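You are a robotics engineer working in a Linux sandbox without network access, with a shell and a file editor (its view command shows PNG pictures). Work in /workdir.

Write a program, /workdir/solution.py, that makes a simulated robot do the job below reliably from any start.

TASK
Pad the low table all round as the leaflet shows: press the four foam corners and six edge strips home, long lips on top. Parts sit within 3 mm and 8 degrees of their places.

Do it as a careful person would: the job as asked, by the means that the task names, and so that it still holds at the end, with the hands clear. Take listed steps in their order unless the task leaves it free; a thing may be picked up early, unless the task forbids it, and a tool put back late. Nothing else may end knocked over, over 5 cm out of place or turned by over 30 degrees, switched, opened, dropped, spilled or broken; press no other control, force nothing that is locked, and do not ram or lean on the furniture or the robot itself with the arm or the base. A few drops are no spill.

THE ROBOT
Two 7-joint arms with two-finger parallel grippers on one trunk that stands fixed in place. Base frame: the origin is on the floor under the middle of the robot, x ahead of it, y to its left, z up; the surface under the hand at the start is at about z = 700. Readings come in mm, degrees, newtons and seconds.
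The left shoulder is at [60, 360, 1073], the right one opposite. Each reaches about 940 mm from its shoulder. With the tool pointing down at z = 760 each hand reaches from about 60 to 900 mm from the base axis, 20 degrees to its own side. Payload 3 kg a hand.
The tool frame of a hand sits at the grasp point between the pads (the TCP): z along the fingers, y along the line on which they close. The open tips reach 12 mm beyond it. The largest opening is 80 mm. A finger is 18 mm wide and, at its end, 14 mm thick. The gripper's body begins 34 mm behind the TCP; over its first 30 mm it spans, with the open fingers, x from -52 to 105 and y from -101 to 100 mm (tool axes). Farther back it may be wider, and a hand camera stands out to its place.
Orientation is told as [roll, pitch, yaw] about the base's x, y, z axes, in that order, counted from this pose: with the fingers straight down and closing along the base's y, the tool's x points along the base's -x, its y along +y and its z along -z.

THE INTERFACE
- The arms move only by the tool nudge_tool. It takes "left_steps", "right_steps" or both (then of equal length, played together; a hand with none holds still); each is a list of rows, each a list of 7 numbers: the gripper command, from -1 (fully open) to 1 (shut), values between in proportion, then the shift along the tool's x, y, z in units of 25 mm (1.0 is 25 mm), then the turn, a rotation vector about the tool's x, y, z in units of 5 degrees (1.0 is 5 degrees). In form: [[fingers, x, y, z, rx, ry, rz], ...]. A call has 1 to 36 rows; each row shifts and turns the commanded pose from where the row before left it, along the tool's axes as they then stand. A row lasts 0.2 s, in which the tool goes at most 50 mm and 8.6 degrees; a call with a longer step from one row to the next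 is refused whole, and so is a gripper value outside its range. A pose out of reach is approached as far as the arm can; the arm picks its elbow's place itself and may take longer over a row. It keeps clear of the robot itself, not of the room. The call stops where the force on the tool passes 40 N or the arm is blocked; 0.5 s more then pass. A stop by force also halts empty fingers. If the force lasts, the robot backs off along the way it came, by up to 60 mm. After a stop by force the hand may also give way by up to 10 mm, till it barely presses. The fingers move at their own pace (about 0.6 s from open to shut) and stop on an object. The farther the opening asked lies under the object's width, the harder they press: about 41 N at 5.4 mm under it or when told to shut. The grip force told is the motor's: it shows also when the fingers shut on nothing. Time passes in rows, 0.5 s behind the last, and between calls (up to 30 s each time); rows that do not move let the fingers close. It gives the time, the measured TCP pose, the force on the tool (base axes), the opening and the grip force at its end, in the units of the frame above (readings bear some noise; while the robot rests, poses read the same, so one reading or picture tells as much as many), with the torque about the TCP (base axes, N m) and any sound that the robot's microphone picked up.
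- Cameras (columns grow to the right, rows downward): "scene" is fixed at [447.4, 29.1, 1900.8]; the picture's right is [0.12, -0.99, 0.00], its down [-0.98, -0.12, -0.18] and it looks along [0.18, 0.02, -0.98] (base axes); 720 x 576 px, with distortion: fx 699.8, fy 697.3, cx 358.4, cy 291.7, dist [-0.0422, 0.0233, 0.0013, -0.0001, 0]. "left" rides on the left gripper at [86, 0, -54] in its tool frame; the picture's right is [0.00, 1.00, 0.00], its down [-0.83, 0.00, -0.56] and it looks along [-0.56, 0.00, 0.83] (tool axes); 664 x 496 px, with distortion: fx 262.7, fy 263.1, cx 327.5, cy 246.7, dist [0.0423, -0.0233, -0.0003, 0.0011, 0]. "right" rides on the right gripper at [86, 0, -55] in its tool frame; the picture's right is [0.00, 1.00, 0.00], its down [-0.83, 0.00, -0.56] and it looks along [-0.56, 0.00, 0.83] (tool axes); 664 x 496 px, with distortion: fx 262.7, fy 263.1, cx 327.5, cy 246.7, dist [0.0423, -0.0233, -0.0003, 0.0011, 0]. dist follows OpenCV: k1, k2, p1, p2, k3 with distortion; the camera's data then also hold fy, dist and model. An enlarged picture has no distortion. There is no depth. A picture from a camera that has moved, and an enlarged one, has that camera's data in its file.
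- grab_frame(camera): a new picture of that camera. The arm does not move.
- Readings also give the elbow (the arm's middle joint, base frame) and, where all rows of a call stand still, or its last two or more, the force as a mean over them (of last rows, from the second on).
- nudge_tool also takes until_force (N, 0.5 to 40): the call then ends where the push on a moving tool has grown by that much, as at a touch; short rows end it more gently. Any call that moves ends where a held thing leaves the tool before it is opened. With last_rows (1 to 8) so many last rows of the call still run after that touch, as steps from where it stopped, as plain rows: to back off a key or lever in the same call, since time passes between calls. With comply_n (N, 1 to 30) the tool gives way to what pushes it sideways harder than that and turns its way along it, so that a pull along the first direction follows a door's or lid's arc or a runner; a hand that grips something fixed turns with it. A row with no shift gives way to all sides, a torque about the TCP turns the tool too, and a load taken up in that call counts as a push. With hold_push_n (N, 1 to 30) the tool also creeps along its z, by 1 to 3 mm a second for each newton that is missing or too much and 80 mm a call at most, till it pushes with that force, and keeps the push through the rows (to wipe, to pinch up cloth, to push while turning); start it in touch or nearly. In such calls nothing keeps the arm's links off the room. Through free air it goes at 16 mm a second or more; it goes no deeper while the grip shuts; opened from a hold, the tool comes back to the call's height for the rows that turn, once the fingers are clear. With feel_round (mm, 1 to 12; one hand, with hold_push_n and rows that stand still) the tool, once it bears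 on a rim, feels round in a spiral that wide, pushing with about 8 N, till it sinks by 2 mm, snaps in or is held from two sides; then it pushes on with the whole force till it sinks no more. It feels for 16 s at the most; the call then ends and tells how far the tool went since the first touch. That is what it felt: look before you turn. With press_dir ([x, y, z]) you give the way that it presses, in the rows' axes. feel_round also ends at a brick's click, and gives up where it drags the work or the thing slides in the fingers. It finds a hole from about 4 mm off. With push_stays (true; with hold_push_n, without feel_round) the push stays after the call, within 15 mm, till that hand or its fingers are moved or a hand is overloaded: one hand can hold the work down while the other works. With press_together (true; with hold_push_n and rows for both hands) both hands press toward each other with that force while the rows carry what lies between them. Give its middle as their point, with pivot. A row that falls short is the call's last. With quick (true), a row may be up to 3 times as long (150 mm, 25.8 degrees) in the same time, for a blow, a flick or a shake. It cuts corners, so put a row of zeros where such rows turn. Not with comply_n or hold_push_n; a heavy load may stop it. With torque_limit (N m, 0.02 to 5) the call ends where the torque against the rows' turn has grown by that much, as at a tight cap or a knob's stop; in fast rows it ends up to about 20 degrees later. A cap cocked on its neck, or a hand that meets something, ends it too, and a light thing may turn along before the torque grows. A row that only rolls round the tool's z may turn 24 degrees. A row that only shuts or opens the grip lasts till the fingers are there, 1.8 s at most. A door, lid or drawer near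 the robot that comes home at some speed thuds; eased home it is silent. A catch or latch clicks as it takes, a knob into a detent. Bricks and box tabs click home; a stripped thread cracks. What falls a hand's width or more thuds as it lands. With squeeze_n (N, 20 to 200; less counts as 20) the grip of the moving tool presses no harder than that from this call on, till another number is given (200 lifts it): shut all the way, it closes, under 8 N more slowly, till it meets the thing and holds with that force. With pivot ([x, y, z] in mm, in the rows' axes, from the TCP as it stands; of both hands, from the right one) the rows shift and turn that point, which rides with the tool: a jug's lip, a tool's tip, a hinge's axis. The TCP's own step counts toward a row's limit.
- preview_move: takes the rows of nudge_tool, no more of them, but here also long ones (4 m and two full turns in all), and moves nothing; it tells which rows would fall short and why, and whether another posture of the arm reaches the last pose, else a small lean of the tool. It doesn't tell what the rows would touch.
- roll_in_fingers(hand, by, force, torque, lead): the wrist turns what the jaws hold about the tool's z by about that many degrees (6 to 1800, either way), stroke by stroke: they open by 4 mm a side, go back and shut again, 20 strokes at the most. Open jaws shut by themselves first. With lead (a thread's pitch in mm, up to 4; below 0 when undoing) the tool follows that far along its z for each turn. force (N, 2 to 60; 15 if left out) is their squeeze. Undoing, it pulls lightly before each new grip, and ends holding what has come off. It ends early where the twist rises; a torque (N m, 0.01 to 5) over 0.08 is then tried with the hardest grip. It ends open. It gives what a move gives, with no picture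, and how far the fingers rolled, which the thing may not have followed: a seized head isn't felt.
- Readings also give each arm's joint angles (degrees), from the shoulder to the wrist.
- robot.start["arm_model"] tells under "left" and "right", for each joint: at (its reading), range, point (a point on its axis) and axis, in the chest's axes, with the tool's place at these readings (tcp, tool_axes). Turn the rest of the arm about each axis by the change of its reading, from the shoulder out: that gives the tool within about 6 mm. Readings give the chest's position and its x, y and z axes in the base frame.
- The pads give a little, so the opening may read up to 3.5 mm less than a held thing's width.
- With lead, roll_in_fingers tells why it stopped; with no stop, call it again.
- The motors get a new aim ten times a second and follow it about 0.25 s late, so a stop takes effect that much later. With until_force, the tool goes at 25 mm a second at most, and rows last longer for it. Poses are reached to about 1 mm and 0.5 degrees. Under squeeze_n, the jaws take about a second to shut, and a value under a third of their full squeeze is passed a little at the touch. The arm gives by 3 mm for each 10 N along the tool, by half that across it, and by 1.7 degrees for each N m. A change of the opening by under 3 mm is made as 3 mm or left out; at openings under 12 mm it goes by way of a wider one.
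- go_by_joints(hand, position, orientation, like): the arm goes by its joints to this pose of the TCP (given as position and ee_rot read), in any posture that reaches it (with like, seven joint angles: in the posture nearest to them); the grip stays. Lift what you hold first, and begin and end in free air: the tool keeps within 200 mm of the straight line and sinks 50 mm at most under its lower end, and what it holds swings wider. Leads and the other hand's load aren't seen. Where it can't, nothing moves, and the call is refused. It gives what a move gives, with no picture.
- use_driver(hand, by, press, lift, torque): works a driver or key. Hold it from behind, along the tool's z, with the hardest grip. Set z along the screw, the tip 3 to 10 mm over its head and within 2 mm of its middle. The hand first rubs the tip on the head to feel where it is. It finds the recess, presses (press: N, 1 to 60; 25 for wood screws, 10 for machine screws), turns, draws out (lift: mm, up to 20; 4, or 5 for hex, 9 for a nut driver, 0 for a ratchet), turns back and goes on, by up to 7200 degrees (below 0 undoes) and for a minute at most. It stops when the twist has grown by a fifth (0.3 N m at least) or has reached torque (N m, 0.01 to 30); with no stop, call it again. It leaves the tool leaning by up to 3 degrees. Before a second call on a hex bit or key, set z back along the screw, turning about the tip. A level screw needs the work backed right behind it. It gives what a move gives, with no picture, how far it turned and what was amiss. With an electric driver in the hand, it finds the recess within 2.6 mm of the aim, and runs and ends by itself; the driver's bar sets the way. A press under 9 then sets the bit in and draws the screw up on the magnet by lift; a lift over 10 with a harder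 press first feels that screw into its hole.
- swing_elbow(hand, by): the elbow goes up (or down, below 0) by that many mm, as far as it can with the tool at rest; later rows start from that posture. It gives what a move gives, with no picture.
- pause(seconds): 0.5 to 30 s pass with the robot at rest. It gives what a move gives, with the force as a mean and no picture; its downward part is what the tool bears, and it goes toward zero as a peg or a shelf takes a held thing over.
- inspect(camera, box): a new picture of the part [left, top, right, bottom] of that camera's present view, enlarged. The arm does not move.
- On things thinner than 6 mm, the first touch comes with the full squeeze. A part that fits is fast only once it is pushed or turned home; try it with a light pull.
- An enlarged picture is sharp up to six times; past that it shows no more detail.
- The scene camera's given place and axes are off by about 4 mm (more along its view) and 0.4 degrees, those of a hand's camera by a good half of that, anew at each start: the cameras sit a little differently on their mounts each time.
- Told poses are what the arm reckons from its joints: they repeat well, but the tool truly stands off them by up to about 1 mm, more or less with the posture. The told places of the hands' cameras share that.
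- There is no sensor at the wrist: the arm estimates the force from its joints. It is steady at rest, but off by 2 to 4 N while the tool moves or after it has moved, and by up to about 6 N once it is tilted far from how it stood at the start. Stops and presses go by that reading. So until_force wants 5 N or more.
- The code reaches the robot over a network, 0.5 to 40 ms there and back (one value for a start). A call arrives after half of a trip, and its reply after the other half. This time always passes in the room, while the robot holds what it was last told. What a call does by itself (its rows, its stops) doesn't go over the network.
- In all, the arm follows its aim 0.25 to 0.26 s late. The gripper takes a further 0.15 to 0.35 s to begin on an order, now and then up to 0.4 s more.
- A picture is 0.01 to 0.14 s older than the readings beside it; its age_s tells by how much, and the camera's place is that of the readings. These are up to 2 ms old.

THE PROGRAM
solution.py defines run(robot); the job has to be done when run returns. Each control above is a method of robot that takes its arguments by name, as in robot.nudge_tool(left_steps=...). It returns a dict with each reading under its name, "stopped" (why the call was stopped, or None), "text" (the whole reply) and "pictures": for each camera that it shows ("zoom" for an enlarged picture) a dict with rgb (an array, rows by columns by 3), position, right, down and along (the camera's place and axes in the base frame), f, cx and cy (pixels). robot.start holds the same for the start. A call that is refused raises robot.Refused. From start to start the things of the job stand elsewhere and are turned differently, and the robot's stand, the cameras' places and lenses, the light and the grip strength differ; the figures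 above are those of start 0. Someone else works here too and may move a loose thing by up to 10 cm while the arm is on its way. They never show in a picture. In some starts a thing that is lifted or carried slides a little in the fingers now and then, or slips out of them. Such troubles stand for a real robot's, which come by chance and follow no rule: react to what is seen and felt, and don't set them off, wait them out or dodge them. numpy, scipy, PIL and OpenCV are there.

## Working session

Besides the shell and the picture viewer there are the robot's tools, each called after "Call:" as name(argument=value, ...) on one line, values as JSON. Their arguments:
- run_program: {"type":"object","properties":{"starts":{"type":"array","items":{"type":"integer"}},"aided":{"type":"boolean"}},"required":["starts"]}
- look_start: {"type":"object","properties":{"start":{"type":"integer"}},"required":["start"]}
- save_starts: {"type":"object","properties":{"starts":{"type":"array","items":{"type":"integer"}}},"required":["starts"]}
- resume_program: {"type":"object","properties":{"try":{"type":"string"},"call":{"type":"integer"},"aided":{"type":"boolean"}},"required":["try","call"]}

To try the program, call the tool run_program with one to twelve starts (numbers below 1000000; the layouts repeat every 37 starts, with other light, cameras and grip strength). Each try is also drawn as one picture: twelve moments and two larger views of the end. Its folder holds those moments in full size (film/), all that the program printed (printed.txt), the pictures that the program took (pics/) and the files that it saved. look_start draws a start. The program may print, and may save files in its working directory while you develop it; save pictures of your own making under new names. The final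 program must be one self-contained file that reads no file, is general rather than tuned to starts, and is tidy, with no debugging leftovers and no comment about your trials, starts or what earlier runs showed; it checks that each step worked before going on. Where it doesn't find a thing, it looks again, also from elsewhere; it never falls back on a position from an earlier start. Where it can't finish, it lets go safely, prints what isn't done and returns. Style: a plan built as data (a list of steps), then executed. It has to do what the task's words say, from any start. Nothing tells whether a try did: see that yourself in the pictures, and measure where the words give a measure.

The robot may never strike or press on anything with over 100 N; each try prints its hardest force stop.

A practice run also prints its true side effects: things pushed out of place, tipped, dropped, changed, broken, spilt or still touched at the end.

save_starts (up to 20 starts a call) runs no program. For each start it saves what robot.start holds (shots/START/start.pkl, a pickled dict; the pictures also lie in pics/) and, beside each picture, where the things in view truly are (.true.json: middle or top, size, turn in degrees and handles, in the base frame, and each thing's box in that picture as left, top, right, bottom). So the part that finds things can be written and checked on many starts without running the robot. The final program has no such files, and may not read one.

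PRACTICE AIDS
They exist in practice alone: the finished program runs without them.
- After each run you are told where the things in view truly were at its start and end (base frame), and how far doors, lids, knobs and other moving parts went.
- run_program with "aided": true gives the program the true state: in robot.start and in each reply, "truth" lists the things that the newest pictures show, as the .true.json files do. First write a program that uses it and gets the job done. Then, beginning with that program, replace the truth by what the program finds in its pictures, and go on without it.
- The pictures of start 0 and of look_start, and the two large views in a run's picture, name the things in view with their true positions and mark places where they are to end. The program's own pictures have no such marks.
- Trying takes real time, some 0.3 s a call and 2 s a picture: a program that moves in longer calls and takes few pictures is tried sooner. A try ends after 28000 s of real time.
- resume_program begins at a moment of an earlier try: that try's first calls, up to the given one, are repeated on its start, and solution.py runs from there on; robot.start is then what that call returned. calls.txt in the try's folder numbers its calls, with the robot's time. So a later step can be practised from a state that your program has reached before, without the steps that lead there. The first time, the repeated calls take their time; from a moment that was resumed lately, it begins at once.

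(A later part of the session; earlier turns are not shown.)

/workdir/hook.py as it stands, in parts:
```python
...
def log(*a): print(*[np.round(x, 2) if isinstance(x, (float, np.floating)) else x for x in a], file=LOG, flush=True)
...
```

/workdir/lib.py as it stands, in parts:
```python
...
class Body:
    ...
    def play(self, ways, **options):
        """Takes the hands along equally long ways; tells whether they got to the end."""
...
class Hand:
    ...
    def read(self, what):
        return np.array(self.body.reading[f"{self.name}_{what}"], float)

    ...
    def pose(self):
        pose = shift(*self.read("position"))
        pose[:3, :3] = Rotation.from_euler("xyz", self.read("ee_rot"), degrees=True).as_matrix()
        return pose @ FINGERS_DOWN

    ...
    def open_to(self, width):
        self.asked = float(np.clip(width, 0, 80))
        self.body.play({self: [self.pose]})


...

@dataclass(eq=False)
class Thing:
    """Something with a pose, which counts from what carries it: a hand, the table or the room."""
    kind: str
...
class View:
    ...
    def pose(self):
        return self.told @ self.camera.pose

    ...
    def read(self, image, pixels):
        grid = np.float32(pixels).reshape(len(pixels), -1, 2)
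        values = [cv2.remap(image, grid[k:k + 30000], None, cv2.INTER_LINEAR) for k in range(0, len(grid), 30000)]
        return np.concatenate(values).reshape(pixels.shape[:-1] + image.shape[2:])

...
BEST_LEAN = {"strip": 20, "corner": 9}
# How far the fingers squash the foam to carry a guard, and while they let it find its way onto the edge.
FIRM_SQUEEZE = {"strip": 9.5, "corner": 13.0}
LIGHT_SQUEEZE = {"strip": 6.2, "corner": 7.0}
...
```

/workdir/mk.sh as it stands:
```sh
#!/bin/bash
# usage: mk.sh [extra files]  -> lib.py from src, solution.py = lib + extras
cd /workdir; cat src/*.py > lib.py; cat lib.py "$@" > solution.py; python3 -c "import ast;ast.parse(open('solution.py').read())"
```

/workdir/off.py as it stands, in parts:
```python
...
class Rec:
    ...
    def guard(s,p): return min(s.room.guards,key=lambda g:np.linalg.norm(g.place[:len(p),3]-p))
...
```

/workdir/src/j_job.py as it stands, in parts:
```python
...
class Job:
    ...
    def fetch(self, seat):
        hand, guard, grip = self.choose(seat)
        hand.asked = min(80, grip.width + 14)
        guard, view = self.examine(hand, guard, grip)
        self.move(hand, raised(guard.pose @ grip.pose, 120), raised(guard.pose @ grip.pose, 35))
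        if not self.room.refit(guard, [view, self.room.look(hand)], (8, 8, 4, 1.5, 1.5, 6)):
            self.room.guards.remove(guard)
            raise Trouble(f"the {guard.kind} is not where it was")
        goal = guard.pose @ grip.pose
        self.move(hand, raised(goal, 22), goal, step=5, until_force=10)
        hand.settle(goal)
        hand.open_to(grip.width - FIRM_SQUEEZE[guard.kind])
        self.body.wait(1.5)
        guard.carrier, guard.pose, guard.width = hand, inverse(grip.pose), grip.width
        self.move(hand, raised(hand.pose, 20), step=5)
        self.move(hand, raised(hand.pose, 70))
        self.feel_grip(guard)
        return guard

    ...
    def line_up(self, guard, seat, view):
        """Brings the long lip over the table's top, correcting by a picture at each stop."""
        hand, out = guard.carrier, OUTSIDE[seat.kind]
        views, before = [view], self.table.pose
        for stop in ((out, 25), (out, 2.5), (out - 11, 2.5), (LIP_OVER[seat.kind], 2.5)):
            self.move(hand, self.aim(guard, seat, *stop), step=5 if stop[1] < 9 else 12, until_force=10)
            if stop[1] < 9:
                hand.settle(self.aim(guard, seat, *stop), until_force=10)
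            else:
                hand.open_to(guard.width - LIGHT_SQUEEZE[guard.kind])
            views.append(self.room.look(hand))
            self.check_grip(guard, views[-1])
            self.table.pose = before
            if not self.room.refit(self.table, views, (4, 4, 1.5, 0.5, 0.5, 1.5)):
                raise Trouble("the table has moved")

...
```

Call:
run_program(starts=[22,14], aided=true)

```text
start 22: the program ran to its end; ended at 190 s after 121 calls; force stops 0; side effects: none; picture: runs/026_start22/film.png
truly, at the start (base frame, mm): low table middle [547.0, 56.0, 780.0], turned 18.0 degrees; foam corner piece middle [568.0, 305.0, 732.0], turned 41.0 degrees; foam corner piece middle [567.0, -256.0, 732.0], turned 44.0 degrees; foam corner piece middle [567.0, -354.0, 732.0], turned 47.0 degrees; foam corner piece middle [566.0, 399.0, 732.0], turned 50.0 degrees; foam edge strip middle [661.0, 365.0, 732.0], turned -88.0 degrees; foam edge strip middle [661.0, -305.0, 732.0], turned -93.0 degrees; foam edge strip middle [733.0, 365.0, 732.0], turned -91.0 degrees; foam edge strip middle [733.0, -305.0, 732.0], turned -88.0 degrees; foam edge strip middle [805.0, 365.0, 732.0], turned -93.0 degrees; foam edge strip middle [805.0, -305.0, 732.0], turned -91.0 degrees
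truly, at the end (base frame, mm): low table middle [547.0, 56.0, 780.0], turned 18.0 degrees; foam corner piece middle [568.0, 305.0, 732.0], turned 41.0 degrees; foam corner piece middle [779.0, 12.0, 732.0], turned 40.0 degrees; foam corner piece middle [796.0, -15.0, 751.0], turned 17.0 degrees; foam corner piece middle [566.0, 399.0, 732.0], turned 50.0 degrees; foam edge strip middle [661.0, 365.0, 732.0], turned -88.0 degrees; foam edge strip middle [661.0, -305.0, 732.0], turned -93.0 degrees; foam edge strip middle [733.0, 365.0, 732.0], turned -91.0 degrees; foam edge strip middle [733.0, -305.0, 732.0], turned -88.0 degrees; foam edge strip middle [805.0, 365.0, 732.0], turned -93.0 degrees; foam edge strip middle [805.0, -305.0, 732.0], turned -91.0 degrees; sponge middle [522.0, -485.0, 716.0]; spare corner guard middle [559.0, -589.0, 719.0], turned -134.0 degrees; guard tray middle [605.0, -645.0, 717.0], turned -90.0 degrees
truly, parts that move: spray bottle trigger turns from 0 (shut) to 20 (open) degrees: -0 at the start, -0 to -0 on the way, -0 at the end
press on one corner of the first long side: the corner is not in the fingers
press on one corner of the first long side: the corner is not where it was
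press on one corner of the first long side: the corner is not in the fingers
press on one corner of the first long side: no corner can be brought there
press on one corner of the first long side: no corner can be brought there
Not done: press on one corner of the first long side; press on the other corner of the first long side; press on one strip of the first long side; press on the other strip of the first long side; press on one corner of the second long side; press on the other corner of the second long side; press on the strip of one short side; press on the strip of the other short side; press on one strip of the second long side; press on the other strip of the second long side; put the table back; take the hands away

start 14: the program ran to its end; ended at 128 s after 65 calls; force stops 0; side effects: none; picture: runs/026_start14/film.png
truly, at the start (base frame, mm): low table middle [710.0, -20.0, 788.0], turned -90.0 degrees; foam corner piece middle [618.0, 255.0, 732.0], turned 41.0 degrees; foam corner piece middle [617.0, -306.0, 732.0], turned 44.0 degrees; foam corner piece middle [617.0, -404.0, 732.0], turned 47.0 degrees; foam corner piece middle [616.0, 349.0, 732.0], turned 50.0 degrees; foam edge strip middle [711.0, 315.0, 732.0], turned -88.0 degrees; foam edge strip middle [711.0, -355.0, 732.0], turned -93.0 degrees; foam edge strip middle [783.0, 315.0, 732.0], turned -91.0 degrees; foam edge strip middle [783.0, -355.0, 732.0], turned -88.0 degrees; foam edge strip middle [855.0, 315.0, 732.0], turned -93.0 degrees; foam edge strip middle [855.0, -355.0, 732.0], turned -91.0 degrees
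truly, at the end (base frame, mm): low table middle [547.0, -12.0, 781.0], turned -112.0 degrees; foam corner piece middle [618.0, 255.0, 732.0], turned 41.0 degrees; foam corner piece middle [617.0, -306.0, 732.0], turned 44.0 degrees; foam corner piece middle [617.0, -404.0, 732.0], turned 47.0 degrees; foam corner piece middle [721.0, 130.0, 732.0], turned 133.0 degrees; foam edge strip middle [711.0, 315.0, 732.0], turned -88.0 degrees; foam edge strip middle [711.0, -355.0, 732.0], turned -93.0 degrees; foam edge strip middle [783.0, 315.0, 732.0], turned -91.0 degrees; foam edge strip middle [783.0, -355.0, 732.0], turned -88.0 degrees; foam edge strip middle [855.0, 315.0, 732.0], turned -93.0 degrees; foam edge strip middle [855.0, -355.0, 732.0], turned -91.0 degrees; sponge middle [572.0, -535.0, 716.0]; spare corner guard middle [609.0, -639.0, 719.0], turned -134.0 degrees; guard tray middle [655.0, -695.0, 717.0], turned -90.0 degrees
truly, parts that move: spray bottle trigger turns from 0 (shut) to 20 (open) degrees: -0 at the start, -0 to -0 on the way, -0 at the end
press on one corner of the first long side: the corner is not in the fingers
press on one corner of the first long side: no corner can be brought there
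press on one corner of the first long side: no corner can be brought there
press on one corner of the first long side: no corner can be brought there
press on one corner of the first long side: no corner can be brought there
Not done: press on one corner of the first long side; press on the other corner of the first long side; press on one strip of the first long side; press on the other strip of the first long side; press on one corner of the second long side; press on the other corner of the second long side; press on the strip of one short side; press on the strip of the other short side; press on one strip of the second long side; press on the other strip of the second long side; put the table back; take the hands away
```

```bash
cd /workdir; for d in runs/026_*; do echo == $d; grep -v " fit " $d/log.txt | cut -c1-250; done
```

```text
== runs/026_start14
#0 t=0 survey
#6 t=10 park left
#9 t=17 park right
  #10 survey [-2.4 -0.3 -0.8 -0.3  0.1  0.1] [ 0.5 -0.7 -0.7 -0.1 -0.2  0. ] 10 [710.8 -19.1 857.7] err [ 0.5 -1.2  2.5] dyaw -0.1 tilt 0.4/0
#10 t=20 bring_within_reach
  #17 both [ 1.2 10.5 -1.1] [ -3.5 -12.5   3.8] err [-5.  -2.2 -0.7] dyaw -0.2 tilt 0.5/0
  #18 both [ 1.  11.6 -7.5] [ -1.4 -10.9  -3.2] err [ -4.7  -2.2 -27.7] dyaw -0.2 tilt 0.5/0
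  #19 both [ 6.  13.5 -8.2] [ -3.7 -11.9  -2.9] err [ -10.1 -157.2  -31.8] dyaw 23.8 tilt 0.5/0
  #20 both [ 2.3  7.1 -1.3] [-4.9 -6.9  0.8] err [-4.6 -8.5  7.4] dyaw -1.1 tilt 0.4/4
  #21 both [ 0.5  0.9 -1.8] [0.1 1.4 1.4] err [ -3.5 -11.3   9.4] dyaw -1.1 tilt 0.4/6
  #22 both [ 2.2 -0.4 -0.4] [-2.9  1.3  0.7] err [ -3.5 -11.3   9.4] dyaw -1.1 tilt 0.4/6
#24 t=70 pad one corner of the first long side
  #24 choose left [618.3 348.6 737.1] grip 7
  #26 examine err [-2.3 -1.4 -0.1] dyaw 0.1 tilt 1.2/90 0.94 0.01 0.05 0.6
  #47 take_places block 2 [-1.8 -1.6  2.2] err [ 1.1 -0.6  1.2] dyaw 0.3 tilt 6.2/6
  TROUBLE in pad the corner is not in the fingers
#54 t=109 recover
#59 t=115 search
#63 t=121 pad one corner of the first long side
#63 t=121 park right
    #65 by joints [-16.   -5.2   0.4 123.3   0.2  61.9 -80.9] 128.3
  TROUBLE in choose no corner can be brought there
  TROUBLE in pad no corner can be brought there
#65 t=128 recover
#65 t=128 pad one corner of the first long side
  TROUBLE in choose no corner can be brought there
  TROUBLE in pad no corner can be brought there
#65 t=128 recover
#65 t=128 pad one corner of the first long side
  TROUBLE in choose no corner can be brought there
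  TROUBLE in pad no corner can be brought there
#65 t=128 recover
#65 t=128 pad one corner of the first long side
  TROUBLE in choose no corner can be brought there
  TROUBLE in pad no corner can be brought there
== runs/026_start22
#0 t=0 survey
#6 t=9 park left
#9 t=16 park right
  #10 survey [ 0.3 -0.6 -7.   0.1 -0.  -0.4] [-2.  -1.2 -0.2 -0.2  0.1 -0.2] 10 [543.5  55.3 848.3] err [0.2 0.4 1.2] dyaw 0.2 tilt 3.2/3
#10 t=20 bring_within_reach
#10 t=20 pad one corner of the first long side
  #10 choose right [ 568.  -256.2  733.4] grip 3
  #12 examine err [-1.9 -1.2 -0.5] dyaw 0.4 tilt 0.8/90 0.91 0.0 0.05 0.48
  #30 take_places block 2 [ 1.7 -0.1  0.4] err [-0.6  1.   5.3] dyaw -0.2 tilt 1.8/3
  TROUBLE in pad the corner is not in the fingers
#37 t=62 recover
#42 t=67 search
#46 t=74 pad one corner of the first long side
  #46 choose right [ 566.8 -354.1  731.2] grip 3
  #48 examine err [-1.  -0.8 -0.1] dyaw 0.3 tilt 0.9/90 0.91 0.0 0.06 0.59
  TROUBLE in pad the corner is not where it was
#50 t=81 recover
#50 t=81 search
#54 t=85 pad one corner of the first long side
  #54 choose right [ 555.  -279.3  733.6] grip 3
  #56 examine err [-1.1 -1.   0.1] dyaw 0.5 tilt 0.6/90 0.89 0.0 0.05 0.62
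  #77 take_places block 2 [-0.6 -0.6 -0.6] err [-0.7  0.3  4.9] dyaw -0.5 tilt 2.0/3
  TROUBLE in pad the corner is not in the fingers
#84 t=127 recover
#89 t=132 search
#105 t=161 pad one corner of the first long side
  TROUBLE in choose no corner can be brought there
  TROUBLE in pad no corner can be brought there
#105 t=161 recover
#105 t=161 search
#121 t=190 pad one corner of the first long side
  TROUBLE in choose no corner can be brought there
  TROUBLE in pad no corner can be brought there
```

```bash
cd /workdir; grep -h "fit \(strip\|corner\) \(left\|right\)\|choose\|push_home" runs/023_start36/log.txt | cut -c1-150 | head -64; grep -h "fit corner \(left\|right\)" runs/026*/log.txt | cut -c1-150; grep -h "fit strip \(left\|right\)" runs/025_start6/log.txt | head -12 | cut -c1-150
```

```text
  #24 choose left [619.  353.9 734.5] grip 0
  #45 fit corner left ok 0.67 65 moved [-1.1  1.2  0.5 -0.6  1.2  1.4] err [-1.   1.4 -0.2] dyaw 1.0 tilt 6.4/86 open 62.6 1.6N
  #47 fit corner left ok 0.80 74 moved [-0.2  0.6 -0.5  0.2 -0.5 -0.2] err [-2.   2.3 -0.6] dyaw 1.1 tilt 5.7/87 open 62.6 1.8N
  #50 fit corner left ok 0.84 62 moved [ 0.9 -0.8  0.3 -0.3 -1.  -0.8] err [-0.6  1.1 -0.2] dyaw -0.3 tilt 5.2/86 open 66.8 18.3N
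  #56 fit corner left ok 0.88 66 moved [ 0.5 -0.4  0.3  0.   0.  -0.4] err [-0.5  0.2 -0.1] dyaw -0.7 tilt 6.3/85 open 66.8 18.4N
  #59 fit corner left ok 0.82 68 moved [ 0.3 -0.2  0.  -0.2 -0.4  0.2] err [0.  0.4 0.8] dyaw -0.4 tilt 4.9/86 open 66.8 18.7N
  #70 push_home True past 0.14 F -4.15 [2.4 2.9 5.7] hold [-1.2 -2.9 25.3] curve -10:3 -9:2 -7:2 -6:3 -4:2 -3:2 -1:3 -1:4 0:4
  #73 choose right [ 615.  -306.7  739.4] grip 6
  #96 fit corner right ok 0.86 85 moved [ 2.5 -1.3 -0.  -0.1 -1.1 -0.4] err [ 1.7 -1.4 -0.4] dyaw -0.0 tilt 5.9/87 open 62.3 1.1N
  #102 fit corner right ok 0.90 90 moved [ 0.2 -0.2 -0.1  0.4 -0.1  0.2] err [ 2.9 -1.6 -0.5] dyaw -0.5 tilt 6.6/85 open 62.3 1.9N
  #104 fit corner right ok 0.97 98 moved [-1.1  0.8  0.8 -0.4  1.1 -0.7] err [ 1.5 -0.6  0.7] dyaw -1.2 tilt 7.5/85 open 65.8 13.5N
  #110 fit corner right ok 0.95 100 moved [ 0.2 -0.1  0.3  0.1  0.5 -0.1] err [ 1.5 -0.9  0.7] dyaw -0.6 tilt 6.7/86 open 66.8 18.9N
  #116 fit corner right ok 0.94 101 moved [-0.1 -0.3  0.  -0.   0.   0.1] err [ 1.7 -0.9  0.3] dyaw -0.6 tilt 6.8/87 open 66.8 19.0N
  #130 push_home True past 2.96 F -12.93 [11.4 -6.6 -1.9] hold [-8.4  5.3 27.8] curve -11:4 -10:6 -9:7 -4:2 -4:2 -3:4 -1:3 1:4 1:5 1:8 2:11 2:12 3:12
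  #133 choose left [783.  413.5 734.9] grip 4
  #155 fit strip left ok 0.97 107 moved [-1.7  1.3 -0.7  0.7  2.1 -0.2] err [-1.2 -1.2  1.4] dyaw -0.2 tilt 7.8/83 open 30.8 2.0N
  #161 fit strip left ok 0.99 108 moved [ 0.4  0.2  0.1 -0.1  1.  -0.2] err [-1.  -0.5  1. ] dyaw -0.2 tilt 7.0/84 open 30.8 1.8N
  #167 fit strip left ok 0.95 105 moved [-0.  -0.3  0.2  0.   0.3  0.1] err [-1.1 -0.9  0.9] dyaw 0.3 tilt 6.5/85 open 30.8 2.0N
  #173 fit strip left ok 1.00 125 moved [-0.3  0.2  1.2  0.1  1.3 -0. ] err [-1.4 -1.   2.3] dyaw -0.2 tilt 7.4/86 open 33.9 12.1N
  #179 fit strip left ok 1.00 112 moved [-0.  -0.  -0.2 -0.1 -0.1 -0. ] err [-1.7 -1.   2.1] dyaw -0.5 tilt 6.1/88 open 33.9 11.2N
  #193 push_home True past -0.44 F -17.13 [16.3  3.2  5.7] hold [-3.7 -8.2 28.4] curve -10:2 -8:3 -7:3 -6:3 -5:4 -3:4 -2:6 -2:8 -2:11 -1:14 -0:16
  #196 choose left [854.4 413.3 734.7] grip 10
  TROUBLE in choose no strip can be brought there
  TROUBLE in choose no strip can be brought there
  TROUBLE in choose no strip can be brought there
  #41 fit corner left ok 0.73 69 moved [-2.1 -0.4 -1.1 -2.   0.5 -0.1] err [-3.8 -1.4 -1.7] dyaw -0.3 tilt 5.5/86 open 55.6 3.5N
  #27 fit corner right ok 0.75 88 moved [-1.2  0.2 -0.3 -1.4  0.7 -2.8] err [-3.  -2.3  0.3] dyaw -1.1 tilt 5.0/88 open 56.3 2.8N
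  #71 fit corner right ok 0.76 90 moved [-0.7  0.2 -1.6 -1.3  0.5 -2.6] err [-2.9 -1.3  0.4] dyaw -1.3 tilt 4.5/89 open 56.2 3.3N
  #167 fit strip right ok 0.96 120 moved [ 1.1 -1.7 -1.2 -0.8 -1.7  0.2] err [ 1.3 -0.  -0.2] dyaw -0.2 tilt 4.4/94 open 29.7 4.5N
  #169 fit strip right ok 0.96 107 moved [-0.1 -0.1  0.  -0.1 -0.2 -0.2] err [ 0.9 -0.1 -0.5] dyaw -0.5 tilt 3.3/92 open 29.7 4.3N
  #175 fit strip right ok 0.99 110 moved [-0.1 -0.2  0.1  0.1  0.   0.1] err [ 0.5 -0.3 -0.5] dyaw -0.5 tilt 2.9/92 open 29.7 4.9N
  #181 fit strip right ok 0.98 125 moved [-1.2 -0.   1.9  0.   2.   0.3] err [-0.9 -0.7  4. ] dyaw -0.0 tilt 4.1/100 open 33.3 21.7N
  #187 fit strip right ok 0.97 125 moved [-0.1  0.1  0.3 -0.1  0.3  0. ] err [-1.7 -0.7  3.8] dyaw -0.1 tilt 3.5/102 open 33.3 21.3N
  #225 fit strip right ok 0.96 124 moved [ 0.3 -0.1 -0.3  1.8 -0.3  0.9] err [-1.5  0.1  3.5] dyaw -0.4 tilt 1.7/104 open 33.3 18.0N
  #227 fit strip right ok 0.97 113 moved [ 0.2 -0.   0.3  0.1  0.1 -0. ] err [-1.  -0.7  3.4] dyaw -0.3 tilt 3.2/104 open 33.3 17.1N
  #229 fit strip right ok 0.95 112 moved [ 0.1  0.1  0.  -0.   0.   0. ] err [-1.1 -0.3  3.8] dyaw -0.3 tilt 3.2/104 open 33.3 17.0N
  #232 fit strip right ok 0.98 123 moved [-0.2 -0.4  0.1  0.   0.1 -0. ] err [-1.7  0.2  3.5] dyaw -0.3 tilt 3.3/104 open 33.2 17.8N
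  #235 fit strip right ok 0.95 123 moved [-0.4 -0.  -0.1 -0.   0.   0.1] err [-1.5 -0.6  4. ] dyaw 0.1 tilt 3.3/105 open 33.2 17.3N
  #274 fit strip right ok 0.94 118 moved [0.2 0.5 2.7 2.4 0.3 0.4] err [-2.  -0.7  3.2] dyaw 0.2 tilt 1.1/116 open 31.9 13.8N
  #276 fit strip right ok 0.95 103 moved [-0.2 -0.3  0.1 -0.  -0.9 -0. ] err [-2.6 -0.4  3.5] dyaw -0.2 tilt 3.0/116 open 31.9 13.1N
```

```bash
cd /workdir; grep -h "fit \(strip\|corner\) \(left\|right\)\|choose\|push_home\|TROUBLE in pad\|left the" runs/023_start22/log.txt runs/024_start22/log.txt | cut -c1-150 | awk '/fit/{c++; if(c>1) next} /choose|push|TROU/{c=0} {print}' | head -60; cat x2.py
```

```text
  #10 choose right [ 567.4 -354.   735.8] grip 3
  #31 fit corner right ok 0.66 76 moved [-2.4 -1.8  0.3  0.  -0.2 -0.4] err [-3.2 -2.6 -0.2] dyaw -0.2 tilt 3.3/88 open 62.2 1.4N
  #67 push_home True past -1.46 F -18.78 [18.8 -4.3  1.5] hold [-9.9  2.  28.1] curve -10:5 -9:5 -7:6 -6:6 -5:6 -4:6 -3:9 -3:11 -3:14 -2:16 -1:18
  #70 choose right [ 567.8 -255.8  732.8] grip 10
  #84 fit corner right ok 0.77 82 moved [ 1.6 -2.4 -0.7  0.6 -2.1  2.1] err [ 1.2 -2.3 -1.5] dyaw 2.2 tilt 6.7/94 open 62.2 2.3N
  #116 push_home True past 3.52 F -9.24 [-0.9 -9.9 -1.6] hold [-7.4  3.4 27.1] curve -8:1 -6:0 -5:1 -3:1 -2:1 -1:2 -1:4 -0:7 1:8 2:8 4:8
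  #119 choose right [ 660.3 -305.4  732.2] grip 13
  #135 fit strip right ok 0.97 132 moved [-0.2 -0.9 -0.4 -0.  -0.6  0.5] err [ 0.4 -0.3 -0.1] dyaw 0.1 tilt 3.5/89 open 32.3 2.0N
  #167 push_home True past 1.08 F -11.21 [  1.4 -11.3   8.3] hold [-6.4  3.  26.6] curve -10:3 -9:4 -7:3 -7:3 -6:4 -4:4 -3:5 -2:4 -1:6 0:7 1:8
  #170 choose right [ 733.3 -304.7  731.7] grip 11
    #187 stopped in row 1 (right hand): the held thing left the tool; the commanded pose is now the measured one []
  #192 fit strip right ok 0.92 123 moved [-0.6 -0.9 -0.7 -0.  -1.4  0.1] err [-0.5 -0.2  1.6] dyaw 0.6 tilt 3.7/91 open 32.3 1.7N
  #233 push_home True past 1.33 F -21.53 [  3.1 -21.6   5.4] hold [-3.3  6.3 25.8] curve -10:2 -8:2 -7:2 -5:4 -4:4 -3:6 -3:9 -3:11 -2:13 -2:15 -1:16 -
  #236 choose left [568.6 305.3 733.8] grip 4
    #257 stopped in row 16 (left hand): the held thing left the tool; the commanded pose is now the measured one ['heard: thud']
  TROUBLE in pad stopped in row 16 (left hand): the held thing left the tool; the commanded pose is now the measured one
  TROUBLE in pad the corner is not in the fingers
  #273 choose left [566.4 399.1 734.5] grip 5
  TROUBLE in pad the corner is not in the fingers
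    #253 stopped in row 1 (left hand): the held thing left the tool; the commanded pose is now the measured one []
  #256 fit corner left ok 0.65 87 moved [ 4.1  0.1 -6.8 -3.  -1.8  0.9] err [ 0.4 -1.9  2.6] dyaw 0.8 tilt 2.8/90 open 62.4 0.5N
    #376 stopped in row 1 (left hand): the held thing left the tool; the commanded pose is now the measured one []
def trial(job,hand,guard,grip,dz,squeeze):
    b=job.body; hand.asked=min(80,grip.width+14)
    hand.go(raised(guard.pose@grip.pose,35)); v=job.room.look(hand)
    if not job.room.refit(guard,[v],(8,8,.5,.5,.5,10),(25,12,6,3,2)): return False
    goal=raised(guard.pose@grip.pose,dz)
    hand.go(raised(goal,20),goal,step=6); hand.settle(goal); hand.open_to(grip.width-squeeze); b.wait(1.5)
    F=[float(hand.read('gripper_force'))]; p0=guard.pose
    guard.carrier,guard.pose,guard.width=hand,inverse(hand.pose)@guard.pose,grip.width
    hand.go(raised(goal,9),step=5); F.append(float(hand.read('gripper_force'))); up=raised(goal,9)
    for k in range(2):
        hand.go(shift(-35,0,10)@up@turn('z',8),up,step=40,degrees=8.4); F.append(float(hand.read('gripper_force')))
    log('== dz',dz,'squeeze',squeeze,'open',hand.opening,F)
    job.room.refit(guard,[job.room.look(hand)],(3,3,3,6,6,6),(20,10,5,3,2))
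    hand.go(raised(goal,.5),step=3); hand.open_to(grip.width+14); b.wait(.6); guard.carrier,guard.pose=None,p0
    return True
def test(job):
    hand=job.hands[0]; guard=min(job.loose,key=lambda g:np.linalg.norm(g.pose[:2,3]-hand.pose[:2,3])+99*(g.kind!='corner'))
    guard.pose[2,3]=732.2
    for dz,sq in ((0,6.5),(0,10),(0,15),(0,22),(1.5,10),(1.5,15),(3,15),(3,10),(1.5,6.5)):
        if not trial(job,hand,guard,GRIPS['corner'][4],dz,sq): break
    guard=min(job.loose,key=lambda g:np.linalg.norm(g.pose[:2,3]-(805,365))); grip=GRIPS['strip'][10]; guard.pose[2,3]=732.2
    hand.go(raised(hand.pose,60)); job.travel(hand,raised(guard.pose@grip.pose,60))
    for dz,sq in ((0,6.5),(0,10),(0,14),(1.5,10),(1.5,14),(3,14),(3,10),(1.5,6.5)):
        if not trial(job,hand,guard,grip,dz,sq): break
```

```bash
cd /workdir; cat > ed.py <<'E'
def sub(f,a,b,n=1):
    s=open(f).read(); assert a in s,(f,a); open(f,'w').write(s.replace(a,b,n))
def cut(f,a,b,new):
    s=open(f).read(); i=s.index(a); j=s.index(b,i) if b else len(s); open(f,'w').write(s[:i]+new+s[j:])
A,B,C,D,E,EE,F,G,H,I,J=['src/'+n+'.py' for n in 'a_geometry b_arms c_body d_things e_sight ee_search f_routes g_grips h_choices i_room j_job'.split()]
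E
python3 - <<'X'
from ed import *
cut(G,'# How far the fingers squash','\n\n@dataclass','SQUEEZE = {"strip": 7.5, "corner": 12.0}  # how far the fingers squash the foam\n')
sub(J,'FIRM_SQUEEZE','SQUEEZE')
sub(J,'''            else:
                hand.open_to(guard.width - LIGHT_SQUEEZE[guard.kind])
''','')
sub(C,'self.body.play({self: [self.pose]})','self.body.play({self: [self.pose]}, squeeze_n=20)')
X
./mk.sh hook.py
```

```text
(no output)
```

Call:
run_program(starts=[22,10], aided=true)

```text
start 22: the program ran to its end; ended at 816 s after 667 calls; force stops 0; side effects: low strip4 is still touched; low strip5 is still touched; picture: runs/027_start22/film.png
truly, at the start (base frame, mm): low table middle [547.0, 56.0, 780.0], turned 18.0 degrees; foam corner piece middle [568.0, 305.0, 732.0], turned 41.0 degrees; foam corner piece middle [567.0, -256.0, 732.0], turned 44.0 degrees; foam corner piece middle [567.0, -354.0, 732.0], turned 47.0 degrees; foam corner piece middle [566.0, 399.0, 732.0], turned 50.0 degrees; foam edge strip middle [661.0, 365.0, 732.0], turned -88.0 degrees; foam edge strip middle [661.0, -305.0, 732.0], turned -93.0 degrees; foam edge strip middle [733.0, 365.0, 732.0], turned -91.0 degrees; foam edge strip middle [733.0, -305.0, 732.0], turned -88.0 degrees; foam edge strip middle [805.0, 365.0, 732.0], turned -93.0 degrees; foam edge strip middle [805.0, -305.0, 732.0], turned -91.0 degrees
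truly, at the end (base frame, mm): low table middle [552.0, 56.0, 780.0], turned 17.0 degrees; foam corner piece middle [344.0, 109.0, 837.0], turned -118.0 degrees; foam corner piece middle [752.0, 1.0, 857.0], turned 62.0 degrees; foam corner piece middle [407.0, -102.0, 837.0], turned -28.0 degrees; foam corner piece middle [689.0, 212.0, 857.0], turned 152.0 degrees; foam edge strip middle [730.0, 109.0, 858.0], turned 107.0 degrees; foam edge strip middle [366.0, 1.0, 837.0], turned -73.0 degrees; foam edge strip middle [580.0, 183.0, 732.0], turned -161.0 degrees; foam edge strip middle [515.0, -80.0, 843.0], turned 17.0 degrees; foam edge strip middle [570.0, 228.0, 853.0], turned -161.0 degrees; foam edge strip middle [650.0, -39.0, 851.0], turned 17.0 degrees; dark work board middle [785.0, 30.0, 707.0], turned -90.0 degrees; guard leaflet middle [979.0, 30.0, 848.0], turned -90.0 degrees
press on the other corner of the first long side: the corner is not where it was
press on one strip of the first long side: stopped in row 1 (right hand): the held thing left the tool; the commanded pose is now the measured one
press on one strip of the first long side: stopped in row 8 (right hand): the held thing left the tool; the commanded pose is now the measured one
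press on one corner of the second long side: stopped in row 6 (left hand): the held thing left the tool; the commanded pose is now the measured one
press on the other corner of the second long side: stopped in row 8 (left hand): the held thing left the tool; the commanded pose is now the measured one
press on the strip of one short side: the strip does not lie as it seemed to
press on the strip of one short side: the strip does not lie as it seemed to
press on the strip of one short side: the strip does not lie as it seemed to
press on the strip of the other short side: stopped in row 1 (right hand): the held thing left the tool; the commanded pose is now the measured one
press on one strip of the second long side: stopped in row 13 (left hand): the held thing left the tool; the commanded pose is now the measured one
press on one strip of the second long side: the strip has not snapped on
press on one strip of the second long side: stopped in row 1 (left hand): the held thing left the tool; the commanded pose is now the measured one
press on one strip of the second long side: the strip has not snapped on
press on one strip of the second long side: the table has moved
Not done: press on one strip of the second long side; press on the other strip of the second long side; put the table back; take the hands away

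start 10: the program ran to its end; ended at 210 s after 124 calls; force stops 0; side effects: none; picture: runs/027_start10/film.png
truly, at the start (base frame, mm): low table middle [650.0, 153.0, 780.0], turned -8.0 degrees; foam corner piece middle [668.0, 455.0, 732.0], turned 41.0 degrees; foam corner piece middle [667.0, -106.0, 732.0], turned 44.0 degrees; foam corner piece middle [667.0, -204.0, 732.0], turned 47.0 degrees; foam corner piece middle [666.0, 549.0, 732.0], turned 50.0 degrees; foam edge strip middle [761.0, 515.0, 732.0], turned -88.0 degrees; foam edge strip middle [761.0, -155.0, 732.0], turned -93.0 degrees; foam edge strip middle [833.0, 515.0, 732.0], turned -91.0 degrees; foam edge strip middle [833.0, -155.0, 732.0], turned -88.0 degrees; foam edge strip middle [905.0, 514.0, 732.0], turned -93.0 degrees; foam edge strip middle [905.0, -155.0, 732.0], turned -91.0 degrees
truly, at the end (base frame, mm): low table middle [553.0, 159.0, 780.0], turned -8.0 degrees; foam corner piece middle [668.0, 455.0, 732.0], turned 41.0 degrees; foam corner piece middle [596.0, -63.0, 732.0], turned 75.0 degrees; foam corner piece middle [712.0, 25.0, 857.0], turned 37.0 degrees; foam corner piece middle [666.0, 549.0, 732.0], turned 50.0 degrees; foam edge strip middle [761.0, 515.0, 732.0], turned -88.0 degrees; foam edge strip middle [761.0, -155.0, 732.0], turned -93.0 degrees; foam edge strip middle [833.0, 515.0, 732.0], turned -91.0 degrees; foam edge strip middle [833.0, -155.0, 732.0], turned -88.0 degrees; foam edge strip middle [905.0, 514.0, 732.0], turned -93.0 degrees; foam edge strip middle [905.0, -155.0, 732.0], turned -91.0 degrees; dark work board middle [885.0, 180.0, 707.0], turned -90.0 degrees; guard leaflet middle [1079.0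, 180.0, 848.0], turned -90.0 degrees
truly, parts that move: spray bottle trigger turns from 0 (shut) to 20 (open) degrees: -0 at the start, -0 to -0 on the way, -0 at the end
press on the other corner of the first long side: stopped in row 4 (right hand): the held thing left the tool; the commanded pose is now the measured one
press on the other corner of the first long side: the corner is not in the fingers
press on the other corner of the first long side: stopped in row 2 (right hand): the held thing left the tool; the commanded pose is now the measured one
press on the other corner of the first long side: stopped in row 12 (right hand): the held thing left the tool; the commanded pose is now the measured one
press on the other corner of the first long side: the corner is not in the fingers
Not done: press on the other corner of the first long side; press on one strip of the first long side; press on the other strip of the first long side; press on one corner of the second long side; press on the other corner of the second long side; press on the strip of one short side; press on the strip of the other short side; press on one strip of the second long side; press on the other strip of the second long side; put the table back; take the hands away
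```

```bash
cd /workdir; cat > br.sh <<'E'
#!/bin/bash
# brief log of a run: br.sh dir
grep -v " fit \| park \|rest_on_top\| both \|TROUBLE in [^p]\|heard: snap" $1/log.txt | sed 's/  */ /g;s/the commanded pose.*\(\[[^]]*\] \[[^]]*\] \[[^]]*\]\)$/\1/;s/the force on the tool changed by as much as was asked/touch/;s/ of the / /' | cut -c1-${W:-230}
E
chmod +x br.sh; for d in runs/027_*; do echo == $d; ./br.sh $d; done
```

```text
== runs/027_start10
#0 t=0 survey
 #10 survey [ 0.1 -0.6 0.3 -0.5 0.2 0.1] [-2.2 -1.3 -3.2 -0. 0.1 -0.1] 10 [646.4 154.2 849.1] err [0.1 0.8 2. ] dyaw -0.2 tilt 3.2/3
#10 t=21 bring_within_reach
#24 t=65 pad one corner first long side
 #24 choose right [ 665.4 -203.1 732.5] grip 7
 #26 examine err [ 0.4 -0.4 0.3] dyaw 0.3 tilt 1.2/90 0.94 0.01 0.04 0.52
 #45 take_places block 0 [-1.7 -0.5 0.5] err [ 0.5 2.4 -1.2] dyaw 0.3 tilt 3.8/3
 #74 push_home True past 2.42 F -3.72 [ 2.1 -2.9 4.3] hold [-2.7 -0.4 0.2] curve -11:3 -10:5 -9:4 -8:4 -6:5 -3:2 -2:3 0:2 1:1 2:3 2:4
#79 t=127 pad the other corner first long side
 #79 choose right [ 667. -107.4 732.2] grip 3
 #81 examine err [ 0.1 -1. -0.4] dyaw 0.3 tilt 1.2/90 0.93 0.01 0.03 0.51
 #88 stopped in row 4 (right hand): the held thing left the tool; [] [-1.2, 1.4, 0.6] [-0.8, 1.1, -0.5]
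 TROUBLE in pad stopped in row 4 (right hand): the held thing left the tool; the commanded pose is now the measured one
#88 t=139 recover
#88 t=139 pad the other corner first long side
 TROUBLE in pad the corner is not in the fingers
#96 t=156 recover
#99 t=159 search
#104 t=173 pad the other corner first long side
 #104 choose right [664.4 -99.8 733.3] grip 8
 #106 examine err [ 0.4 -1.8 0.5] dyaw -0.8 tilt 0.4/90 0.99 0.01 0.18 0.71
 #115 stopped in row 2 (right hand): the held thing left the tool; [] [-1.8, 0.1, 1.9] [-1.0, 0.2, -0.8]
 TROUBLE in pad stopped in row 2 (right hand): the held thing left the tool; the commanded pose is now the measured one
#115 t=190 recover
#115 t=190 pad the other corner first long side
 #117 stopped in row 12 (right hand): the held thing left the tool; [] [-1.7, 1.7, 0.0] [-0.8, -0.1, 1.0]
 TROUBLE in pad stopped in row 12 (right hand): the held thing left the tool; the commanded pose is now the measured one
#117 t=199 recover
#117 t=199 pad the other corner first long side
 #118 ['heard: thud'] [-1.0, -0.3, 1.0] [-0.8, -0.2, 1.8]
 TROUBLE in pad the corner is not in the fingers
== runs/027_start22
#0 t=0 survey
 #10 survey [ 0.7 -0.4 -6.5 0.2 -0.1 -0.3] [-2.2 -1.3 0. -0.2 0.1 -0.2] 10 [543.3 55.2 847.7] err [-0.1 0.3 0.6] dyaw 0.2 tilt 3.1/3
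#10 t=21 bring_within_reach
#10 t=21 pad one corner first long side
 #10 choose right [ 567.3 -256.4 733.1] grip 3
 #12 examine err [-1.5 -1.1 -0.4] dyaw 0.2 tilt 0.6/90 0.94 0.0 0.04 0.55
 #33 take_places block 2 [-1.5 -1. 0.5] err [0.1 0.9 4.4] dyaw -0.2 tilt 1.8/3
 #63 push_home True past -0.2 F -8.46 [ 8. -2.9 0.7] hold [-2.3 -1. 0.1] curve -11:2 -10:2 -9:3 -8:5 -4:2 -3:2 -3:4 -2:6 -0:6
#68 t=89 pad the other corner first long side
 #68 choose right [ 566.6 -354.2 732.1] grip 4
 #70 examine err [ 0.5 -0.1 0. ] dyaw -0.3 tilt 0.9/90 0.98 0.01 0.05 0.66
 TROUBLE in pad the corner is not where it was
#72 t=96 recover
#72 t=96 search
#76 t=105 pad the other corner first long side
 #76 choose right [ 563.6 -279.6 733.3] grip 4
 #78 examine err [ 0.7 -0.3 0.4] dyaw 0.1 tilt 0.9/90 0.99 0.0 0.06 0.66
 #98 take_places block 4 [1.6 1. 0.4] err [0.9 1.2 1.8] dyaw -0.2 tilt 3.4/3
 #124 stopped in row 2 (right hand): touch; [] [0.4, 0.8, -0.1] [2.6, -2.0, 1.6]
 #141 push_home True past 1.61 F -4.79 [-1.6 -4.7 2.9] hold [2.2 2.5 0.4] curve -23:-0 -21:1 -20:2 -19:3 -18:4 -16:5 -14:5 -14:7 -12:4 -11:4 -9:8 -7:4 -6:7 -5:7 -4:7 -2:6 0:6 2:4
#146 t=187 pad one strip first long side
 #148 by joints [-14.4 -5.3 -1.3 123.4 -0.2 61.8 -80.6] 193.8
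 #148 choose right [ 805.4 -305.3 731.1] grip 3
 #150 examine err [-0.4 1.4 1.6] dyaw 0.1 tilt 0.5/90 0.98 0.78 0.8 0.84 0.76 0.77
 #158 stopped in row 1 (right hand): the held thing left the tool; [] [-1.2, 0.9, -0.6] [-0.8, -1.5, -1.1]
 TROUBLE in pad stopped in row 1 (right hand): the held thing left the tool; the commanded pose is now the measured one
#158 t=212 recover
#158 t=212 pad one strip first long side
 #160 stopped in row 8 (right hand): the held thing left the tool; [] [0.8, -0.5, 0.2] [1.5, -2.3, 0.3]
 TROUBLE in pad stopped in row 8 (right hand): the held thing left the tool; the commanded pose is now the measured one
#160 t=216 recover
#160 t=216 pad one strip first long side
 #168 take_places block 2 [0.9 0.5 0. ] err [ 1.2 -0.1 0.8] dyaw -0.3 tilt 2.9/3
 #195 push_home True past 0.51 F -8.41 [-0.2 -8.9 6.8] hold [-0.4 1. 0.1] curve -10:3 -10:4 -8:5 -7:4 -5:5 -5:5 -3:5 -2:6 -1:7 1:7
#200 t=256 pad the other strip first long side
 #200 choose right [ 732.9 -304.9 731.5] grip 3
 #202 examine err [-0.2 1.7 1.8] dyaw 0.1 tilt 0.6/90 0.98 0.82 0.81 0.86 0.77 0.79
 #207 stopped in row 1 (right hand): the held thing left the tool; [] [-0.8, -0.3, 0.1] [0.4, -0.7, 1.7]
 #220 take_places block 2 [ 0.6 0.2 -0.6] err [-0.7 -1.2 1.3] dyaw 0.2 tilt 3.4/3
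 #244 push_home True past 0.5 F -6.06 [ 0.8 -6.1 1.8] hold [ 0.1 0.8 -0.5] curve -8:3 -7:5 -6:5 -5:5 -3:5 -2:5 -1:6 1:6
#249 t=314 pad one corner second long side
 #249 choose left [565.9 399.8 731.3] grip 4
 #251 examine err [-0.1 -0.4 0.4] dyaw -0.2 tilt 0.4/90 0.92 0.0 0.06 0.64
 #260 stopped in row 6 (left hand): the held thing left the tool; [] [1.2, 0.7, 1.1] [2.6, -1.1, 0.1]
 TROUBLE in pad stopped in row 6 (left hand): the held thing left the tool; the commanded pose is now the measured one
#260 t=332 recover
#260 t=332 pad one corner second long side
 #270 take_places block 2 [ 1.5 -4. -1.8] err [0.3 0.8 2. ] dyaw 0.4 tilt 3.6/3
 #300 push_home True past -0.35 F -4.46 [3.5 3.1 2.7] hold [ 1.1 -4.1 -1.8] curve -8:1 -8:1 -6:1 -5:1 -3:2 -2:2 -2:5 -0:4
#305 t=375 pad the other corner second long side
 #305 choose left [568.2 305.5 729.3] grip 0
 #307 examine err [-0.8 0.1 -0.1] dyaw -0.4 tilt 1.0/90 0.92 0.0 0.05 0.56
 #320 stopped in row 8 (left hand): the held thing left the tool; [] [0.1, -0.7, 0.5] [2.1, -0.1, -0.8]
 TROUBLE in pad stopped in row 8 (left hand): the held thing left the tool; the commanded pose is now the measured one
#320 t=399 recover
#320 t=399 pad the other corner second long side
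 #330 take_places block 2 [ 0.3 -0.4 -1.1] err [0.3 0.6 1.7] dyaw 0.5 tilt 2.8/3
 #350 stopped in row 4 (left hand): touch; [] [-0.3, 2.2, 4.1] [0.2, 0.0, -1.3]
 #368 push_home True past 2.6 F -11.53 [-10.3 5.9 13.7] hold [ 6.4 -0.6 -0.6] curve -20:1 -19:3 -18:3 -17:7 -16:5 -14:5 -14:7 -11:6 -11:7 -10:10/0.1 -7:9 -6:6 -6:7 -3:7 -2:11/0.0 0:6 1:7 2:13/0.0 3:12/-0.1
#373 t=450 pad the strip of one short side
 #373 choose left [661. 366.1 733.5] grip 2
 TROUBLE in pad the strip does not lie as it seemed to
#375 t=457 recover
#375 t=457 pad the strip of one short side
 #375 choose left [660.8 365.1 732.4] grip 2
 TROUBLE in pad the strip does not lie as it seemed to
#377 t=464 recover
#377 t=464 pad the strip of one short side
 #377 choose left [661.3 363.2 737. ] grip 2
 TROUBLE in pad the strip does not lie as it seemed to
#379 t=471 recover
#379 t=471 pad the strip of one short side
 #379 choose left [661. 365.2 732.1] grip 2
 #381 examine err [-0.5 1.9 1.9] dyaw -0.2 tilt 1.4/90 0.85 0.83 0.82 0.81 0.75 0.72
 #402 take_places block 3 [ 1.6 -1.2 -0.5] err [0.5 0.7 1.8] dyaw 0.4 tilt 3.2/3
 #435 push_home True past 1.73 F -4.32 [3.8 1.2 6.1] hold [ 1.2 -1.5 -0.3] curve -10:0 -8:1 -7:1 -6:2 -5:4 -4:3 -2:3 0:2 1:5 2:4
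#440 t=545 pad the strip other short side
 #441 choose right [ 659.9 -305.5 732.4] grip 10
 #443 examine err [ 0.6 -1.3 2.5] dyaw -0.1 tilt 1.3/90 0.98 0.78 0.84 0.87 0.77 0.78
 #452 stopped in row 1 (right hand): the held thing left the tool; [] [0.7, -0.2, 0.2] [1.8, -1.6, 0.8]
 TROUBLE in pad stopped in row 1 (right hand): the held thing left the tool; the commanded pose is now the measured one
#452 t=563 recover
#452 t=563 pad the strip other short side
 #462 take_places block 2 [0.3 0.2 0.7] err [ 0.2 -0.5 1.9] dyaw -0.2 tilt 3.1/3
 #496 push_home True past 5.46 F -16.12 [-14.8 -7.6 5.8] hold [12. 3.7 -0.8] curve -9:3 -8:4 -6:3 -5:4 -4:5 -2:3 -1:7 -0:8 0:10/-0.1 2:10/-0.1 2:13/-0.1 4:13/-0.0 4:16/-0.1 5:18/-0.1
#501 t=616 pad one strip second long side
 #502 choose left [732.4 365.9 732.4] grip 3
 #504 examine err [-0.8 0.8 2.5] dyaw 0.1 tilt 0.7/90 1.0 0.85 0.82 0.85 0.77 0.8
 #517 stopped in row 13 (left hand): the held thing left the tool; [] [0.3, -0.1, -0.4] [1.5, -2.1, -0.2]
 TROUBLE in pad stopped in row 13 (left hand): the held thing left the tool; the commanded pose is now the measured one
#517 t=643 recover
#517 t=643 pad one strip second long side
 #527 take_places block 2 [ 0.9 -1.8 -0.3] err [ 0.5 -0.9 1.1] dyaw 0.2 tilt 3.0/3
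 #543 stopped in row 7 (left hand): the held thing left the tool; ['heard: thud'] [1.3, 0.8, 2.3] [2.5, -2.3, -0.3]
 #557 push_home False past 10.19 F -4.13 [-0.5 4.2 0.4] hold [ 2.6 -2.5 -0.3] curve -8:1 -7:0 -5:-0 -4:-1 -3:-0 -1:-1 -0:-0 2:-0 3:-0 4:-0 6:0 7:-0 8:2 9:3 10:4
 TROUBLE in pad the strip has not snapped on
#558 t=686 recover
#563 t=691 search
#567 t=702 pad one strip second long side
 #567 choose left [805.1 365.3 732.1] grip 12
 #569 examine err [-0.7 1.4 0.8] dyaw -0.0 tilt 1.0/90 0.91 0.81 0.83 0.86 0.75 0.74
 #577 stopped in row 1 (left hand): the held thing left the tool; [] [-0.5, -0.3, 1.9] [2.1, -2.4, 0.5]
 TROUBLE in pad stopped in row 1 (left hand): the held thing left the tool; the commanded pose is now the measured one
#577 t=719 recover
#577 t=719 pad one strip second long side
 #587 take_places block 2 [1.9 0.3 0. ] err [1.4 0.3 1.9] dyaw -0.5 tilt 3.3/3
 #611 stopped in row 4 (left hand): touch; [] [2.0, 0.5, 0.5] [1.6, -2.3, -0.5]
 #635 push_home False past 5.23 F -34.41 [-8.6 33.4 2.5] hold [ 8.9 -28.3 3.4] curve -16:-8 -16:-6 -15:-4 -14:-2 -13:-1 -12:-0 -11:0 -11:2 -10:4 -9:5 -8:6 -7:7 -6:8 -4:10/-0.0 -4:11/0.0 -2:12/-0.1 -2:15/-0.2 -1:16/-0.1 0:18/-0.0 1
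 TROUBLE in pad the strip has not snapped on
#636 t=786 recover
#638 t=788 pad one strip second long side
 #648 take_places block 2 [ 1.6 -0.3 0.9] err [0.5 0.1 1.8] dyaw 0.4 tilt 3.3/3
 TROUBLE in pad the table has moved
```

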